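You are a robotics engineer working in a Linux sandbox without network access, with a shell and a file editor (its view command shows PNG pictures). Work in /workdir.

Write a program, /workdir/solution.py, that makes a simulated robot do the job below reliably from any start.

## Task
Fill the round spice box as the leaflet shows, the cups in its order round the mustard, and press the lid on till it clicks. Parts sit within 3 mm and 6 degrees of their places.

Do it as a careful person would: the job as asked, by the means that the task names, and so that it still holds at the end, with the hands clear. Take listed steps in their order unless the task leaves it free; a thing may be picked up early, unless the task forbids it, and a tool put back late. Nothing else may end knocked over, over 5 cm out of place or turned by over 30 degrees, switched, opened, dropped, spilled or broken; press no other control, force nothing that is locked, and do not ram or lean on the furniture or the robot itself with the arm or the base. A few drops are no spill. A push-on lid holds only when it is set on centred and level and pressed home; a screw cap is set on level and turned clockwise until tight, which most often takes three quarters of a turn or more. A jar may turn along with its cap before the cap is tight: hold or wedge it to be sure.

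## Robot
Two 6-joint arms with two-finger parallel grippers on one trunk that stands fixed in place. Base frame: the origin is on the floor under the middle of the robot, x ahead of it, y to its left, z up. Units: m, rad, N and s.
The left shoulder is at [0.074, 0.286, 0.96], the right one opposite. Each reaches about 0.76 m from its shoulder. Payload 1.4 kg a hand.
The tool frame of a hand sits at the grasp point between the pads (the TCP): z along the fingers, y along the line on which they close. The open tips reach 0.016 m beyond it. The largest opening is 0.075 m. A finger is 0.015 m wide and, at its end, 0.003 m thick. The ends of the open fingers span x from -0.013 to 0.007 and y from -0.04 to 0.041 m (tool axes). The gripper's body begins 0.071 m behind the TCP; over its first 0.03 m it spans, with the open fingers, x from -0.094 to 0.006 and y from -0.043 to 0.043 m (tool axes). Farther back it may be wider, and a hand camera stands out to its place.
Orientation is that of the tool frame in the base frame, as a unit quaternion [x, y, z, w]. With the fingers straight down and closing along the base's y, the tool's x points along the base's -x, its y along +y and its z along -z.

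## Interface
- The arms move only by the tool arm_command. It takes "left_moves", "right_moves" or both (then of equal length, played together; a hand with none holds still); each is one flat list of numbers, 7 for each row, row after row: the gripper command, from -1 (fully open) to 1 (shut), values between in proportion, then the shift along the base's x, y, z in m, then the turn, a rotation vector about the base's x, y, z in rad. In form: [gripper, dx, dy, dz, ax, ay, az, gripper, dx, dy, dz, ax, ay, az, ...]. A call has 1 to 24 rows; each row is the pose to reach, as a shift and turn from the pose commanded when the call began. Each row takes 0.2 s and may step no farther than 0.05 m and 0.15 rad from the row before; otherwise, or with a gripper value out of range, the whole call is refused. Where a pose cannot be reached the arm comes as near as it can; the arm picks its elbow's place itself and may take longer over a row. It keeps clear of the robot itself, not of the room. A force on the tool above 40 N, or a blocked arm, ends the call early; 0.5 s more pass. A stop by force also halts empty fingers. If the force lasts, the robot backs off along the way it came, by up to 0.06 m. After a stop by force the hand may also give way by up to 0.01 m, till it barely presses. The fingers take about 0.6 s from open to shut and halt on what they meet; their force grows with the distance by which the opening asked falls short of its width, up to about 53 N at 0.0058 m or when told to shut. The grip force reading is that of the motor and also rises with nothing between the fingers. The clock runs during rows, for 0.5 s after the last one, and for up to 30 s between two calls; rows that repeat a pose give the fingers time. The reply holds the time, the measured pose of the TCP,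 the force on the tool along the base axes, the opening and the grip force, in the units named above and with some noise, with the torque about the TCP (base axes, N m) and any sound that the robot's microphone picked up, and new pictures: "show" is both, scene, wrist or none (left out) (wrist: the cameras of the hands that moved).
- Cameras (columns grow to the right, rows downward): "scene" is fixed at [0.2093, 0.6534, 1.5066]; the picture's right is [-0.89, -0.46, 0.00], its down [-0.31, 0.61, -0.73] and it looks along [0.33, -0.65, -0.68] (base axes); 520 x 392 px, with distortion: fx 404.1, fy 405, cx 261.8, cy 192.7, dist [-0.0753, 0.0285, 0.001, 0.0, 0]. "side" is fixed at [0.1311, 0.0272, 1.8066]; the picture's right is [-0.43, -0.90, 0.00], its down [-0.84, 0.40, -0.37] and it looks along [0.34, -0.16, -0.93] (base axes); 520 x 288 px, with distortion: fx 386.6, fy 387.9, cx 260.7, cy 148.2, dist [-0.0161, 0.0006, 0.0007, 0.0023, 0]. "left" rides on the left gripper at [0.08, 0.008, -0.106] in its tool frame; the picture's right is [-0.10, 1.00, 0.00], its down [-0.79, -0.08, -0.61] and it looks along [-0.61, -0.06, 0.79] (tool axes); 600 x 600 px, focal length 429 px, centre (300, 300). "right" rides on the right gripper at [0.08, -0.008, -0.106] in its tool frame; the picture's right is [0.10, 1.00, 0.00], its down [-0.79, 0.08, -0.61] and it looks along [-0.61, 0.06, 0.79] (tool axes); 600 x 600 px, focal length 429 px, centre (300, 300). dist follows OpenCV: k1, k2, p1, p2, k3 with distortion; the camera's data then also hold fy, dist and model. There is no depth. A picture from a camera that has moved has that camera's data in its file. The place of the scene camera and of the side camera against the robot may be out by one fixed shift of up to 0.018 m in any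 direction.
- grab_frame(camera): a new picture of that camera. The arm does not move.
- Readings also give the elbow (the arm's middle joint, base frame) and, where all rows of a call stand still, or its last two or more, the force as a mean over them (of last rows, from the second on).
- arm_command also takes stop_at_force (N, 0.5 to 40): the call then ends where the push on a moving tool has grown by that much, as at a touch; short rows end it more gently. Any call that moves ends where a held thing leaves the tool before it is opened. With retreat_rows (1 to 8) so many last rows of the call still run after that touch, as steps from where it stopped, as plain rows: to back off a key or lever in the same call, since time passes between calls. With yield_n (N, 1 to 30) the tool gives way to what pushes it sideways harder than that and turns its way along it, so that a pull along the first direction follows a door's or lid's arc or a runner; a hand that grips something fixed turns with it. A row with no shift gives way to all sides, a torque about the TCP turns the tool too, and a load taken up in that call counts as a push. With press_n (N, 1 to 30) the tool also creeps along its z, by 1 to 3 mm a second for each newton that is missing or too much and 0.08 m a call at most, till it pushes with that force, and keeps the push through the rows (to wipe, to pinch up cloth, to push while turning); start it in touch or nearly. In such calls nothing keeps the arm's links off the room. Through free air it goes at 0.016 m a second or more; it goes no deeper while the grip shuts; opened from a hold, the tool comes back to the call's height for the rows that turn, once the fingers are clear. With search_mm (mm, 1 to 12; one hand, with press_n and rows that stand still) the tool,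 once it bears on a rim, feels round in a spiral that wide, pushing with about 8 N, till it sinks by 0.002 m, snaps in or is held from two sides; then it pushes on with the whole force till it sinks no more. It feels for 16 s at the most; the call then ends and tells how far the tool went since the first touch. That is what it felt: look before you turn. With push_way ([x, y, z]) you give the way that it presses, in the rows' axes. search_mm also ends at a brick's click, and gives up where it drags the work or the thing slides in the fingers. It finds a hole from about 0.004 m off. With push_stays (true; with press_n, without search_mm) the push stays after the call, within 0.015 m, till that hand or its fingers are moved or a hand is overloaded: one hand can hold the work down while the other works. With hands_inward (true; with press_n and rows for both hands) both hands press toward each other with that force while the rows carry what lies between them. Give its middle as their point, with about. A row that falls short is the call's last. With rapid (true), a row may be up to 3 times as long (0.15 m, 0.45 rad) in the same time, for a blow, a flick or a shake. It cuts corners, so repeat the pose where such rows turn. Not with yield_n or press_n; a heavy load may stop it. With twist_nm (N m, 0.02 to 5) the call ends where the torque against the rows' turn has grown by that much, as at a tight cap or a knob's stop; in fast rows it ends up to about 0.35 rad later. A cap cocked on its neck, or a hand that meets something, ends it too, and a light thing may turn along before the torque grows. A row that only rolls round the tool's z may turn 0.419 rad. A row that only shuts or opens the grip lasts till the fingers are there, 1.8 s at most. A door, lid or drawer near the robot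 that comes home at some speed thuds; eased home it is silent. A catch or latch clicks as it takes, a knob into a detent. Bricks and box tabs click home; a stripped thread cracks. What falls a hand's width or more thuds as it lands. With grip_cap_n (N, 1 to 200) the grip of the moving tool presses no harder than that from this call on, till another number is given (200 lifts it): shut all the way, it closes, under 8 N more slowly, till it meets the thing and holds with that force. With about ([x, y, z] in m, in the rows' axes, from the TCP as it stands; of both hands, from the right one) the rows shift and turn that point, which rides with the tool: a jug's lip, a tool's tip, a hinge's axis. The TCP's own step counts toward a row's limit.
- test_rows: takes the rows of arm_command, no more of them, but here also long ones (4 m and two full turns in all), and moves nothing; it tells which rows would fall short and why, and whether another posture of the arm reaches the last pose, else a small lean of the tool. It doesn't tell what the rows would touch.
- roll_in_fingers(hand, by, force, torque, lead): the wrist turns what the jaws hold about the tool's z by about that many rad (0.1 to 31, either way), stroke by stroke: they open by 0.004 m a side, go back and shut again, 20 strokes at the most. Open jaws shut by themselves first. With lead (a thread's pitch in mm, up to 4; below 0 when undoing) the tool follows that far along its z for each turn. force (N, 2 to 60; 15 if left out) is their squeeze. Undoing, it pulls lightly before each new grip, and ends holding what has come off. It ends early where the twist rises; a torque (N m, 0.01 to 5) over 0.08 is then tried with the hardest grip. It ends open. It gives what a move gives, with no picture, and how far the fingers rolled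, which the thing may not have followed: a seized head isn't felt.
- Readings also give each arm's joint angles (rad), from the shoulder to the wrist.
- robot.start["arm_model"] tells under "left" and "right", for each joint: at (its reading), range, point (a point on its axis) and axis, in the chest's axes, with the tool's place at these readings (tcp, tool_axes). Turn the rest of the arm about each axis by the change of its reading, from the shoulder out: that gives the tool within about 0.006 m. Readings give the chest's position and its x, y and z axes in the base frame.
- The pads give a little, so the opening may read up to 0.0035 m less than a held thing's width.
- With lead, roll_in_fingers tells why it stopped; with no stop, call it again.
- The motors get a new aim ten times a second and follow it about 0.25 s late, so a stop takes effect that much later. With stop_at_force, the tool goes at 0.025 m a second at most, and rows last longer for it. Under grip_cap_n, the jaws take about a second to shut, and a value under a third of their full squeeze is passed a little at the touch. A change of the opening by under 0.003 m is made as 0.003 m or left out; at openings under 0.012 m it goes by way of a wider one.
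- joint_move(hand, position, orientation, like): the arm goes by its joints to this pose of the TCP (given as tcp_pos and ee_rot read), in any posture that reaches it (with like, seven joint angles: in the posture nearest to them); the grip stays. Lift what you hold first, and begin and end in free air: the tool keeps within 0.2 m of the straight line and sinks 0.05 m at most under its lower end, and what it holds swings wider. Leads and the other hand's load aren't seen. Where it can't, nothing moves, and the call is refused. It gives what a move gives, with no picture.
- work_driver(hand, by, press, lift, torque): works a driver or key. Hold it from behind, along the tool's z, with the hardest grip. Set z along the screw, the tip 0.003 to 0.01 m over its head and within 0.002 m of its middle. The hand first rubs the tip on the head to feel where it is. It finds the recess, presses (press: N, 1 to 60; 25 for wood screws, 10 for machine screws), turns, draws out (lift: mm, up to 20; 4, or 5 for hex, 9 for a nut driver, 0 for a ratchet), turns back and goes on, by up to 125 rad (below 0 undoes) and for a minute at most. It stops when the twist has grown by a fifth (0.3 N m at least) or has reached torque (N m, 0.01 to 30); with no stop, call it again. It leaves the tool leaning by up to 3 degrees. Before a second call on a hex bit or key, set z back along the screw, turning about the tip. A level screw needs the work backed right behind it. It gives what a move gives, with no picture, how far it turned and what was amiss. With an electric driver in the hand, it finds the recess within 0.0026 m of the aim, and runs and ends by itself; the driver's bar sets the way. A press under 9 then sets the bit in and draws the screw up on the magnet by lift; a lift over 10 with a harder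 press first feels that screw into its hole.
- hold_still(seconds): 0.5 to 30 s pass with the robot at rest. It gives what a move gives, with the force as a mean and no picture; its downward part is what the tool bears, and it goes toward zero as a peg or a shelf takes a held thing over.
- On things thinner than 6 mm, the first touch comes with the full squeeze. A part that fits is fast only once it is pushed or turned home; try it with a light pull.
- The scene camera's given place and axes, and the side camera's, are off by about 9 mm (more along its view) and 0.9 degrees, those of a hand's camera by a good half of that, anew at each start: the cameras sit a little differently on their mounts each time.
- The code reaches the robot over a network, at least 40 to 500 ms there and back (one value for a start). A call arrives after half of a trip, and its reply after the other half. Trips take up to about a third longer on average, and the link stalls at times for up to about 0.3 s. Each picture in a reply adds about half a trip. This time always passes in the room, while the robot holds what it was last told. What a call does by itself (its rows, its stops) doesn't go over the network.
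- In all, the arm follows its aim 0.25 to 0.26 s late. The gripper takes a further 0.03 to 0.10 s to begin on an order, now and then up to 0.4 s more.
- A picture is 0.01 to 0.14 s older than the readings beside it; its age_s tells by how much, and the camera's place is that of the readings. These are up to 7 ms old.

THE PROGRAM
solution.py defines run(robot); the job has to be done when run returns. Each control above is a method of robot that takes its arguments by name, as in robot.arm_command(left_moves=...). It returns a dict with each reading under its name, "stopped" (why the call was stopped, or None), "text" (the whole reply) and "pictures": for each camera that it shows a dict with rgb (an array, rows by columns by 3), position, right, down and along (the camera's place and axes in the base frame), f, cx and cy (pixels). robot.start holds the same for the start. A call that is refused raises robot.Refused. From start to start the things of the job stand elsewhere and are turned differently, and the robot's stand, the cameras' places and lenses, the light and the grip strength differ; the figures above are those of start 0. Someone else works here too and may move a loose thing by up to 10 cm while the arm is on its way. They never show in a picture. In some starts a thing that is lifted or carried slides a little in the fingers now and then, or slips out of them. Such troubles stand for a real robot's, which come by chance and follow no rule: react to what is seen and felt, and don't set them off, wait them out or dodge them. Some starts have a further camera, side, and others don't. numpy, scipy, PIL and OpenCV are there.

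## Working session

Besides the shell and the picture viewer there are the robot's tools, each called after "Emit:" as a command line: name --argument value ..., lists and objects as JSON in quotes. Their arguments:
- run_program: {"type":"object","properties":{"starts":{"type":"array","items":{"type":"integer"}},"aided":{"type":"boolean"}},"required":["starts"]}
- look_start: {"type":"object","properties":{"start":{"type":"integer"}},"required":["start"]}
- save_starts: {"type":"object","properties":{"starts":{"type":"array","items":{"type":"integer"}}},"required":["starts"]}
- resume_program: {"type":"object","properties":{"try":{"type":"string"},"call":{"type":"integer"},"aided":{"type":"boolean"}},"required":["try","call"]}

Start 0 reads:
time: 0.0
left_tcp_pos: [0.2716, 0.0347, 0.9902]
left_ee_rot: [0.002, 1.0, 0.0, 0.004]
left_contact_force: [0.4, 0.3, 0.2]
left_wrist_torque: [0.01, -0.01, -0.01]
left_opening: 0.075
left_gripper_force: 0.0
left_joint angles: [0.808, 0.374, 0.0, 1.337, 1.426, 1.578, 0.805]
left_elbow: [0.14, 0.2159, 1.2059]
right_tcp_pos: [0.2244, -0.507, 0.9933]
right_ee_rot: [0.001, 1.0, -0.01, -0.001]
right_contact_force: [-0.7, -0.3, 1.0]
right_wrist_torque: [-0.01, 0.04, 0.01]
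right_opening: 0.075
right_gripper_force: 0.1
right_joint angles: [-0.775, 0.072, 0.0, 1.7, 1.36, 1.587, -0.771]
right_elbow: [0.0882, -0.3267, 1.2231]
chest position: [0.0, -0.0001, 0.9601]
chest axes: [[1.0, 0.0, 0.0], [0.0, 1.0, 0.0], [0.0, 0.0, 1.0]]
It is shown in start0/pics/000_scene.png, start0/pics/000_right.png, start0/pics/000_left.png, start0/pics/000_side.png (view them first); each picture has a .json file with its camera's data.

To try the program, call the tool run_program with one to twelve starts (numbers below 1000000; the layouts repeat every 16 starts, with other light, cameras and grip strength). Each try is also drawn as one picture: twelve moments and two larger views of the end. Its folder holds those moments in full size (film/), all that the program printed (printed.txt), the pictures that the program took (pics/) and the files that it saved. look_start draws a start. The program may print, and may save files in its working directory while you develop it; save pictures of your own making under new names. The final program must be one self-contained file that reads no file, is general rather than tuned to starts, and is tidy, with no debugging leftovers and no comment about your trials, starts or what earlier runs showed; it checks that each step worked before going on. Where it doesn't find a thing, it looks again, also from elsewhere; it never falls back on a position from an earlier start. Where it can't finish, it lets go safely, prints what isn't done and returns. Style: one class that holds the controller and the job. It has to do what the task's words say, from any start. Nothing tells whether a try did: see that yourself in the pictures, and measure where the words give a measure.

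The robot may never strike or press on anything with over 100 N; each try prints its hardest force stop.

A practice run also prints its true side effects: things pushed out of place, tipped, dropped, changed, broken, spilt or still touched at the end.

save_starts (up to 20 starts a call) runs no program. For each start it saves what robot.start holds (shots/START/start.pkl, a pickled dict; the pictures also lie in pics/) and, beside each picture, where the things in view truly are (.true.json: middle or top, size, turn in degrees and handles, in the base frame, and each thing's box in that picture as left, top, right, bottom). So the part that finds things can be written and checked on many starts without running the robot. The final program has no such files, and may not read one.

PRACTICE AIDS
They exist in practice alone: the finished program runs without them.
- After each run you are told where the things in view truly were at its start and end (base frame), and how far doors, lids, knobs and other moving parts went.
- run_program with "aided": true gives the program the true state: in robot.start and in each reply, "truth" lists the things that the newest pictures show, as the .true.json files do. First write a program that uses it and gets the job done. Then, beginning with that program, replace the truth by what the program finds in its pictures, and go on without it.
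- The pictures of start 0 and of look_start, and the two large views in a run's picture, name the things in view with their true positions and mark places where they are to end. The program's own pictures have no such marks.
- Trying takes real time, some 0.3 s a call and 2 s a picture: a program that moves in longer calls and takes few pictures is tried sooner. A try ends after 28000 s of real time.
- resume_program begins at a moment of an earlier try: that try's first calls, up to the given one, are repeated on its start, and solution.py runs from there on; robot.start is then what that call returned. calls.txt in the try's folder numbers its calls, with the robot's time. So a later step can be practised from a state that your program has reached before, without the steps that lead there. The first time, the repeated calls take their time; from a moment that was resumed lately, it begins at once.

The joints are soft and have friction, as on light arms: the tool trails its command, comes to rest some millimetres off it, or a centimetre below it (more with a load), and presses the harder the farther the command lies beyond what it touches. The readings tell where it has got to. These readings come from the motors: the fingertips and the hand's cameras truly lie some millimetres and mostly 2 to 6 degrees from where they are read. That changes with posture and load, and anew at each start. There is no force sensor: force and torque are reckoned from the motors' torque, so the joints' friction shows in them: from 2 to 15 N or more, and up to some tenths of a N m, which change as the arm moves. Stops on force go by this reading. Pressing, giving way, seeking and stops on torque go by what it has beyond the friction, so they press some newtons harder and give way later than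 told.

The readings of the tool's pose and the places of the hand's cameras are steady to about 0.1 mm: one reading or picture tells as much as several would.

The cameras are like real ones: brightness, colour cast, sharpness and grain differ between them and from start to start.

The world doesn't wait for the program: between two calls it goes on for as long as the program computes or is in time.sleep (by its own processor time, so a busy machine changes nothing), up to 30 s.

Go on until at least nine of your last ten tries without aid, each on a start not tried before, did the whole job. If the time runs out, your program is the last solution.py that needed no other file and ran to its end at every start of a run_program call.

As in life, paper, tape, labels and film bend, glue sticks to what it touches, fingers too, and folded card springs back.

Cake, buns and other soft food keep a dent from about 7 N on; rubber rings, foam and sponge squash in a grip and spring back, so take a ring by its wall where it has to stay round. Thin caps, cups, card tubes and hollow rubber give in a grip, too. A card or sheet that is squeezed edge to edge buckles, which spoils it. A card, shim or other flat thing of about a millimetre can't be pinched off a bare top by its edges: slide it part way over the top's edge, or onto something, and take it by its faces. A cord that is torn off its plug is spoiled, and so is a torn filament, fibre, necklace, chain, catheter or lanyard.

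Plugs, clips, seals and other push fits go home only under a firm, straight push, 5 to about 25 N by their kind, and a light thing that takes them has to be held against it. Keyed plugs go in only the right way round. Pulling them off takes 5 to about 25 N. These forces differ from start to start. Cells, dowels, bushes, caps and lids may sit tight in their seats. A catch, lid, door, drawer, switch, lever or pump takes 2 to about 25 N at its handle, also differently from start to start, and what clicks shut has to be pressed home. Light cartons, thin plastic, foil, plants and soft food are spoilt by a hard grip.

```bash
cd /workdir; ls -laR . | head -60; for f in start0/pics/*.json; do echo $f; cat $f; echo; done; nproc; python3 -c "import cv2, scipy, numpy; print(cv2.__version__, scipy.__version__, numpy.__version__)"
```

```text
.:
total 16
drwxr-xr-x  4 agent agent 4096 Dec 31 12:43 .
drwxr-xr-x 22 root  root  4096 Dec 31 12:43 ..
drwxr-xr-x  2 agent agent 4096 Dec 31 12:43 pics
drwxr-xr-x  3 agent agent 4096 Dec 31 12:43 start0

./pics:
total 8
drwxr-xr-x 2 agent agent 4096 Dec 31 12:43 .
drwxr-xr-x 4 agent agent 4096 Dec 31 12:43 ..

./start0:
total 12
drwxr-xr-x 3 agent agent 4096 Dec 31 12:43 .
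drwxr-xr-x 4 agent agent 4096 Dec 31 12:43 ..
drwxr-xr-x 2 agent agent 4096 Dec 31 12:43 pics

./start0/pics:
total 1408
drwxr-xr-x 2 agent agent   4096 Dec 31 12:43 .
drwxr-xr-x 3 agent agent   4096 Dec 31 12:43 ..
-rw-r--r-- 1 agent agent    199 Jan  1  1970 000_left.json
-rw-r--r-- 1 agent agent 425804 Jan  1  1970 000_left.png
-rw-r--r-- 1 agent agent    199 Jan  1  1970 000_right.json
-rw-r--r-- 1 agent agent 391343 Jan  1  1970 000_right.png
-rw-r--r-- 1 agent agent    272 Jan  1  1970 000_scene.json
-rw-r--r-- 1 agent agent 339995 Jan  1  1970 000_scene.png
-rw-r--r-- 1 agent agent    274 Jan  1  1970 000_side.json
-rw-r--r-- 1 agent agent 252967 Jan  1  1970 000_side.png
start0/pics/000_left.json
{"position": [0.1919, 0.0416, 1.0962], "right": [0.1015, 0.9949, 0.0014], "down": [0.7816, -0.0806, 0.6185], "along": [0.6154, -0.0617, -0.7858], "f": 428.8, "cx": 300.0, "cy": 300.0, "age_s": 0.032}
start0/pics/000_right.json
{"position": [0.1436, -0.5121, 1.0988], "right": [-0.0943, 0.9954, -0.0183], "down": [0.7889, 0.0859, 0.6085], "along": [0.6073, 0.0429, -0.7933], "f": 428.8, "cx": 300.0, "cy": 300.0, "age_s": 0.02}
start0/pics/000_scene.json
{"position": [0.2093, 0.6534, 1.5066], "right": [-0.8885, -0.4588, 0.0], "down": [-0.314, 0.6081, -0.7291], "along": [0.3345, -0.6478, -0.6844], "f": 404.1, "cx": 261.8, "cy": 192.7, "fy": 405.0, "dist": [-0.0753, 0.0285, 0.001, 0.0, 0], "model": "radial", "age_s": 0.019}
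start0/pics/000_side.json
{"position": [0.1311, 0.0272, 1.8066], "right": [-0.4281, -0.9037, 0.0], "down": [-0.8383, 0.397, -0.3737], "along": [0.3378, -0.16, -0.9275], "f": 386.6, "cx": 260.7, "cy": 148.2, "fy": 387.9, "dist": [-0.0161, 0.0006, 0.0007, 0.0023, 0], "model": "radial", "age_s": 0.045}
2
4.12.0 1.16.1 2.3.5
```

View /workdir/start0/pics/000_scene.png

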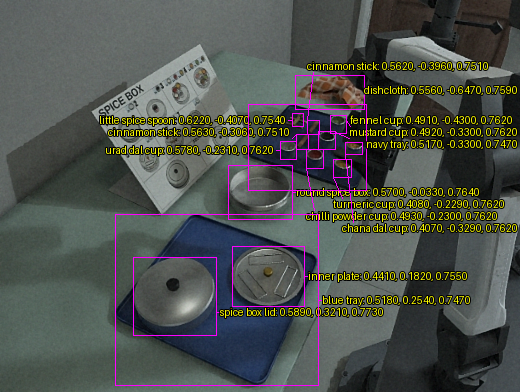

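View /workdir/start0/pics/000_right.png

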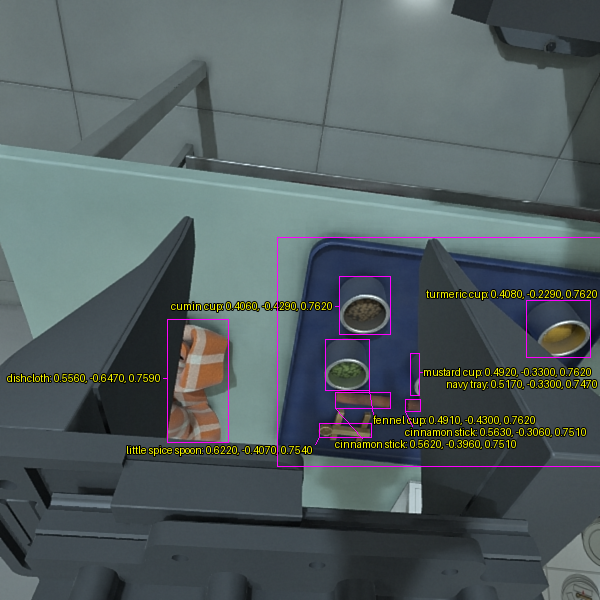

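View /workdir/start0/pics/000_left.png

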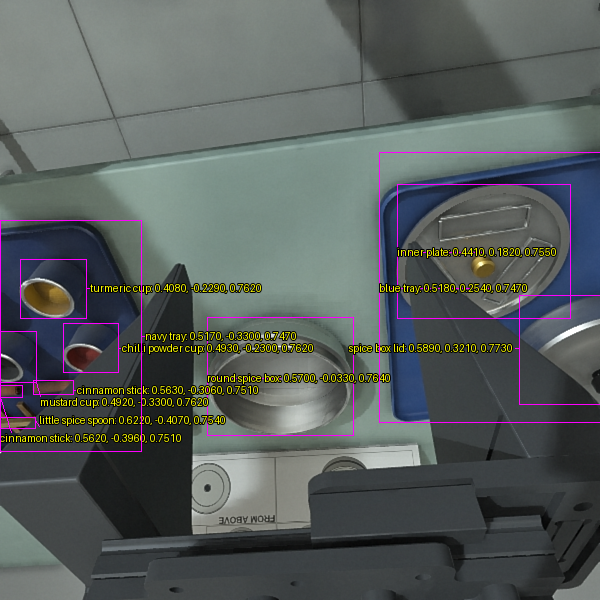

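View /workdir/start0/pics/000_side.png

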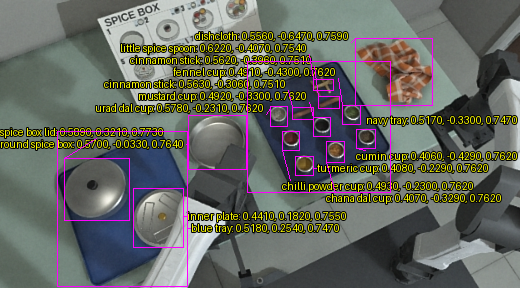

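Emit:
save_starts --starts '[0,1,2,3,4,5,6,7,8,9,10,11,12,13,14,15]'

```text
shots/0: start.pkl, pics/000_scene.true.json, pics/000_right.true.json, pics/000_left.true.json, pics/000_side.true.json
shots/1: start.pkl, pics/000_scene.true.json, pics/000_right.true.json, pics/000_left.true.json, pics/000_side.true.json
shots/2: start.pkl, pics/000_scene.true.json, pics/000_right.true.json, pics/000_left.true.json, pics/000_side.true.json
shots/3: start.pkl, pics/000_scene.true.json, pics/000_right.true.json, pics/000_left.true.json, pics/000_side.true.json
shots/4: start.pkl, pics/000_scene.true.json, pics/000_right.true.json, pics/000_left.true.json, pics/000_side.true.json
shots/5: start.pkl, pics/000_scene.true.json, pics/000_right.true.json, pics/000_left.true.json, pics/000_side.true.json
shots/6: start.pkl, pics/000_scene.true.json, pics/000_right.true.json, pics/000_left.true.json, pics/000_side.true.json
shots/7: start.pkl, pics/000_scene.true.json, pics/000_right.true.json, pics/000_left.true.json, pics/000_side.true.json
shots/8: start.pkl, pics/000_scene.true.json, pics/000_right.true.json, pics/000_left.true.json, pics/000_side.true.json
shots/9: start.pkl, pics/000_scene.true.json, pics/000_right.true.json, pics/000_left.true.json, pics/000_side.true.json
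shots/10: start.pkl, pics/000_scene.true.json, pics/000_right.true.json, pics/000_left.true.json, pics/000_side.true.json
shots/11: start.pkl, pics/000_scene.true.json, pics/000_right.true.json, pics/000_left.true.json, pics/000_side.true.json
shots/12: start.pkl, pics/000_scene.true.json, pics/000_right.true.json, pics/000_left.true.json, pics/000_side.true.json
shots/13: start.pkl, pics/000_scene.true.json, pics/000_right.true.json, pics/000_left.true.json, pics/000_side.true.json
shots/14: start.pkl, pics/000_scene.true.json, pics/000_right.true.json, pics/000_left.true.json, pics/000_side.true.json
shots/15: start.pkl, pics/000_scene.true.json, pics/000_right.true.json, pics/000_left.true.json, pics/000_side.true.json
```

```bash
cd /workdir; ls -R shots/0; cat shots/0/pics/000_side.true.json; echo; python3 -c "
import pickle
d=pickle.load(open('shots/0/start.pkl','rb'))
for k,v in d.items():
    if k!='pictures': print(k,':',v)
for k,v in d['pictures'].items():
    print(k,{a:(b if a!='rgb' else b.shape) for a,b in v.items()})
"
```

```text
shots/0:
pics
start.pkl

shots/0/pics:
000_left.json
000_left.png
000_left.true.json
000_right.json
000_right.png
000_right.true.json
000_scene.json
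000_scene.png
000_scene.true.json
000_side.json
000_side.png
000_side.true.json
{"time_s": 0.0, "things": [{"name": "round spice box", "centre": [0.57, -0.033, 0.764], "size": [0.167, 0.167, 0.048], "yaw": -90.0, "tilt": 0, "foot_top_z": [0.74, 0.788], "box": [188, 115, 246, 169]}, {"name": "mustard cup", "centre": [0.492, -0.33, 0.762], "size": [0.048, 0.048, 0.036], "yaw": -91.0, "tilt": 0, "foot_top_z": [0.744, 0.78], "box": [313, 117, 330, 136]}, {"name": "turmeric cup", "centre": [0.408, -0.229, 0.762], "size": [0.048, 0.048, 0.036], "yaw": -91.0, "tilt": 0, "foot_top_z": [0.744, 0.78], "box": [295, 156, 313, 175]}, {"name": "chilli powder cup", "centre": [0.493, -0.23, 0.762], "size": [0.048, 0.048, 0.036], "yaw": -91.0, "tilt": 0, "foot_top_z": [0.744, 0.78], "box": [282, 131, 299, 150]}, {"name": "urad dal cup", "centre": [0.578, -0.231, 0.762], "size": [0.048, 0.048, 0.036], "yaw": -91.0, "tilt": 0, "foot_top_z": [0.744, 0.78], "box": [270, 106, 287, 126]}, {"name": "cumin cup", "centre": [0.406, -0.429, 0.762], "size": [0.048, 0.048, 0.036], "yaw": -91.0, "tilt": 0, "foot_top_z": [0.744, 0.78], "box": [356, 129, 375, 148]}, {"name": "fennel cup", "centre": [0.491, -0.43, 0.762], "size": [0.048, 0.048, 0.036], "yaw": -91.0, "tilt": 0, "foot_top_z": [0.744, 0.78], "box": [342, 105, 360, 124]}, {"name": "chana dal cup", "centre": [0.407, -0.329, 0.762], "size": [0.048, 0.048, 0.036], "yaw": -91.0, "tilt": 0, "foot_top_z": [0.744, 0.78], "box": [326, 141, 344, 162]}, {"name": "inner plate", "centre": [0.441, 0.182, 0.755], "size": [0.159, 0.159, 0.022], "yaw": -88.0, "tilt": 0, "foot_top_z": [0.744, 0.766], "box": [133, 188, 183, 247]}, {"name": "cinnamon stick", "centre": [0.563, -0.306, 0.751], "size": [0.066, 0.014, 0.014], "yaw": -91.0, "tilt": 0, "foot_top_z":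 [0.744, 0.758], "box": [292, 107, 313, 119]}, {"name": "cinnamon stick", "centre": [0.562, -0.396, 0.751], "size": [0.066, 0.014, 0.014], "yaw": -91.0, "tilt": 0, "foot_top_z": [0.744, 0.758], "box": [318, 96, 339, 108]}, {"name": "little spice spoon", "centre": [0.622, -0.407, 0.754], "size": [0.068, 0.017, 0.009], "yaw": -91.0, "tilt": 0, "foot_top_z": [0.75, 0.759], "box": [313, 79, 333, 90]}, {"name": "spice box lid", "centre": [0.589, 0.321, 0.773], "size": [0.168, 0.168, 0.058], "yaw": -88.0, "tilt": 0, "foot_top_z": [0.744, 0.802], "box": [64, 158, 129, 220]}, {"name": "blue tray", "centre": [0.518, 0.254, 0.747], "size": [0.32, 0.34, 0.014], "yaw": -88.0, "tilt": 0, "foot_top_z": [0.74, 0.754], "box": [57, 131, 187, 286]}, {"name": "navy tray", "centre": [0.517, -0.33, 0.747], "size": [0.32, 0.34, 0.014], "yaw": -91.0, "tilt": 0, "foot_top_z": [0.74, 0.754], "box": [247, 61, 390, 192]}, {"name": "dishcloth", "centre": [0.556, -0.647, 0.759], "corners": [[0.495, -0.716, 0.777], [0.665, -0.724, 0.755], [0.7, -0.572, 0.741], [0.486, -0.563, 0.753]], "top_z": 0.801, "own_corners": [[0.514, -0.624, 0.741], [0.511, -0.703, 0.747], [0.653, -0.694, 0.742], [0.7, -0.572, 0.741]], "lies_open": 0.27, "box": [355, 38, 432, 105]}]}
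stopped : None
text : time: 0.0
left_tcp_pos: [0.2716, 0.0347, 0.9902]
left_ee_rot: [0.002, 1.0, 0.0, 0.004]
left_contact_force: [0.4, 0.3, 0.2]
left_wrist_torque: [0.01, -0.01, -0.01]
left_opening: 0.075
left_gripper_force: 0.0
left_joint angles: [0.808, 0.374, 0.0, 1.337, 1.426, 1.578, 0.805]
left_elbow: [0.14, 0.2159, 1.2059]
right_tcp_pos: [0.2244, -0.507, 0.9933]
right_ee_rot: [0.001, 1.0, -0.01, -0.001]
right_contact_force: [-0.7, -0.3, 1.0]
right_wrist_torque: [-0.01, 0.04, 0.01]
right_opening: 0.075
right_gripper_force: 0.1
right_joint angles: [-0.775, 0.072, 0.0, 1.7, 1.36, 1.587, -0.771]
right_elbow: [0.0882, -0.3267, 1.2231]
chest position: [0.0, -0.0001, 0.9601]
chest axes: [[1.0, 0.0, 0.0], [0.0, 1.0, 0.0], [0.0, 0.0, 1.0]]
time : 0.0
left_tcp_pos : [0.2716, 0.0347, 0.9902]
left_ee_rot : [0.002, 1.0, 0.0, 0.004]
left_contact_force : [0.4, 0.3, 0.2]
left_wrist_torque : [0.01, -0.01, -0.01]
left_opening : 0.075
left_gripper_force : 0.0
left_joint angles : [0.808, 0.374, 0.0, 1.337, 1.426, 1.578, 0.805]
left_elbow : [0.14, 0.2159, 1.2059]
right_tcp_pos : [0.2244, -0.507, 0.9933]
right_ee_rot : [0.001, 1.0, -0.01, -0.001]
right_contact_force : [-0.7, -0.3, 1.0]
right_wrist_torque : [-0.01, 0.04, 0.01]
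right_opening : 0.075
right_gripper_force : 0.1
right_joint angles : [-0.775, 0.072, 0.0, 1.7, 1.36, 1.587, -0.771]
right_elbow : [0.0882, -0.3267, 1.2231]
chest position : [0.0, -0.0001, 0.9601]
chest axes : [[1.0, 0.0, 0.0], [0.0, 1.0, 0.0], [0.0, 0.0, 1.0]]
arm_model : {'left': {'at': [0.80739, 0.37385, 0.0, 1.33727, 1.42524, 1.57725, 0.80442], 'range': [[-2.58309, 3.01942], [-1.53589, 2.05949], [0.0, 0.0], [0.03491, 3.05433], [-1.53589, 1.53589], [0.03491, 3.10669], [-2.05949, 2.05949]], 'point': [[0.06, 0.3, -0.0409], [0.0738, 0.2855, 0.0], [0.0738, 0.2855, 0.0], [0.1405, 0.2159, 0.2458], [0.314, 0.0346, 0.2709], [0.3416, 0.0057, 0.1971], [0.3146, 0.0343, 0.1616]], 'axis': [[0.0, 0.0, -1.0], [0.7225, 0.6914, 0.0], [0.0, 0.0, 0.0], [0.7225, 0.6914, 0.0], [0.7225, 0.6914, 0.0], [0.6914, -0.7225, 0.0053], [-0.0084, -0.0006, 1.0]], 'slides': [False, False, False, False, False, False, False], 'tcp': [0.2717, 0.0345, 0.0303], 'tool_axes': [[-1.0, 0.0029, -0.0084], [0.0029, 1.0, 0.0006], [0.0084, 0.0006, -1.0]]}, 'right': {'at': [-0.77405, 0.07138, 0.0, 1.69943, 1.35926, 1.58598, -0.77178], 'range': [[-2.58309, 3.01942], [-1.53589, 2.05949], [0.0, 0.0], [0.03491, 3.05433], [-1.53589, 1.53589], [0.03491, 3.10669], [-2.05949, 2.05949]], 'point': [[0.06, -0.3, -0.0409], [0.0743, -0.314, 0.0], [0.0743, -0.314, 0.0], [0.0878, -0.3271, 0.2633], [0.268, -0.5033, 0.2734], [0.2968, -0.5315, 0.1999], [0.2685, -0.5046, 0.1641]], 'axis': [[0.0, 0.0, 1.0], [0.6991, 0.7151, 0.0], [0.0, 0.0, 0.0], [0.6991, 0.7151, 0.0], [0.6991, 0.7151, 0.0], [-0.715, 0.699, -0.0114], [-0.0025, -0.0188, -0.9998]], 'slides': [False, False, False, False, False, False, False], 'tcp': [0.2242, -0.507, 0.0333], 'tool_axes': [[-1.0, 0.0024, 0.0024], [0.0023, 0.9998, -0.0188], [-0.0025, -0.0188, -0.9998]]}}
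scene {'position': array([0.2093, 0.6534, 1.5066]), 'right': array([-0.8885, -0.4588,  0.    ]), 'down': array([-0.314 ,  0.6081, -0.7291]), 'along': array([ 0.3345, -0.6478, -0.6844]), 'f': 404.1, 'cx': 261.8, 'cy': 192.7, 'fy': 405.0, 'dist': array([-0.0753,  0.0285,  0.001 ,  0.    ,  0.    ]), 'model': 'radial', 'age_s': 0.019, 'rgb': (392, 520, 3)}
right {'position': array([ 0.1436, -0.5121,  1.0988]), 'right': array([-0.0943,  0.9954, -0.0183]), 'down': array([0.7889, 0.0859, 0.6085]), 'along': array([ 0.6073,  0.0429, -0.7933]), 'f': 428.8, 'cx': 300.0, 'cy': 300.0, 'age_s': 0.02, 'rgb': (600, 600, 3)}
left {'position': array([0.1919, 0.0416, 1.0962]), 'right': array([0.1015, 0.9949, 0.0014]), 'down': array([ 0.7816, -0.0806,  0.6185]), 'along': array([ 0.6154, -0.0617, -0.7858]), 'f': 428.8, 'cx': 300.0, 'cy': 300.0, 'age_s': 0.032, 'rgb': (600, 600, 3)}
side {'position': array([0.1311, 0.0272, 1.8066]), 'right': array([-0.4281, -0.9037,  0.    ]), 'down': array([-0.8383,  0.397 , -0.3737]), 'along': array([ 0.3378, -0.16  , -0.9275]), 'f': 386.6, 'cx': 260.7, 'cy': 148.2, 'fy': 387.9, 'dist': array([-0.0161,  0.0006,  0.0007,  0.0023,  0.    ]), 'model': 'radial', 'age_s': 0.045, 'rgb': (288, 520, 3)}
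```

```bash
cd /workdir; mkdir -p tmp; python3 -c "
import pickle,cv2,numpy as np
for cam in ['scene','side']:
  for g in range(2):
    ims=[]
    for s in range(g*8,g*8+8):
        d=pickle.load(open(f'shots/{s}/start.pkl','rb'))
        im=np.zeros((400,520,3),np.uint8)
        if cam in d['pictures']:
            a=d['pictures'][cam]['rgb'][:,:,::-1]
            print(s,cam,a.shape,d['pictures'][cam]['position'],d['pictures'][cam]['f'])
            im[:min(400,a.shape[0]),:min(520,a.shape[1])]=a[:400,:520]
        cv2.putText(im,str(s),(5,25),0,1,(0,255,255),2)
        ims.append(im)
    ims.append(np.zeros_like(ims[0]))
    cv2.imwrite(f'tmp/{cam}{g}.png',np.vstack([np.hstack(ims[i*3:i*3+3]) for i in range(3)]))
"
```

```text
0 scene (392, 520, 3) [0.2093 0.6534 1.5066] 404.1
1 scene (392, 520, 3) [ 0.7391 -0.6993  1.5312] 447.7
2 scene (392, 520, 3) [ 0.4138 -0.8644  1.3813] 463.3
3 scene (392, 520, 3) [ 0.8825 -0.706   1.4592] 398.2
4 scene (392, 520, 3) [0.3974 0.6538 1.5025] 350.7
5 scene (392, 520, 3) [ 0.5879 -0.7189  1.5611] 443.6
6 scene (392, 520, 3) [ 0.5564 -0.64    1.6621] 411.4
7 scene (392, 520, 3) [0.3933 0.6007 1.6376] 346.0
8 scene (392, 520, 3) [ 0.2009 -0.6536  1.6358] 460.4
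9 scene (392, 520, 3) [ 0.6821 -0.76    1.542 ] 437.1
10 scene (392, 520, 3) [ 0.4583 -0.8171  1.456 ] 458.8
11 scene (392, 520, 3) [ 0.8416 -0.7366  1.4448] 424.4
12 scene (392, 520, 3) [ 0.7796 -0.6698  1.5711] 433.1
13 scene (392, 520, 3) [ 0.1213 -0.4511  1.6878] 459.7
14 scene (392, 520, 3) [ 0.541  -0.7272  1.5171] 481.6
15 scene (392, 520, 3) [ 0.2944 -0.6633  1.6212] 481.1
0 side (288, 520, 3) [0.1311 0.0272 1.8066] 386.6
1 side (288, 520, 3) [0.2739 0.0619 1.8679] 370.7
2 side (288, 520, 3) [ 0.5202 -0.0801  1.8953] 305.0
3 side (288, 520, 3) [ 0.1429 -0.1082  2.1923] 386.6
4 side (288, 520, 3) [0.5272 0.1255 1.7921] 248.4
5 side (288, 520, 3) [ 0.2232 -0.0151  1.8551] 386.6
6 side (288, 520, 3) [-0.0107  0.9032  2.2834] 386.6
7 side (288, 520, 3) [ 0.2152 -0.3162  1.8096] 297.1
8 side (288, 520, 3) [ 0.257  -0.0273  1.8379] 386.6
9 side (288, 520, 3) [ 0.0386 -0.2416  2.1348] 386.6
10 side (288, 520, 3) [0.2076 0.0714 1.8452] 383.8
11 side (288, 520, 3) [ 0.1882 -0.0059  1.8447] 386.6
12 side (288, 520, 3) [0.0264 0.1446 2.142 ] 386.6
13 side (288, 520, 3) [0.2736 0.1077 1.8677] 354.4
14 side (288, 520, 3) [0.275  0.1995 1.8501] 369.1
15 side (288, 520, 3) [ 0.1217 -0.1013  1.8176] 386.6
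```

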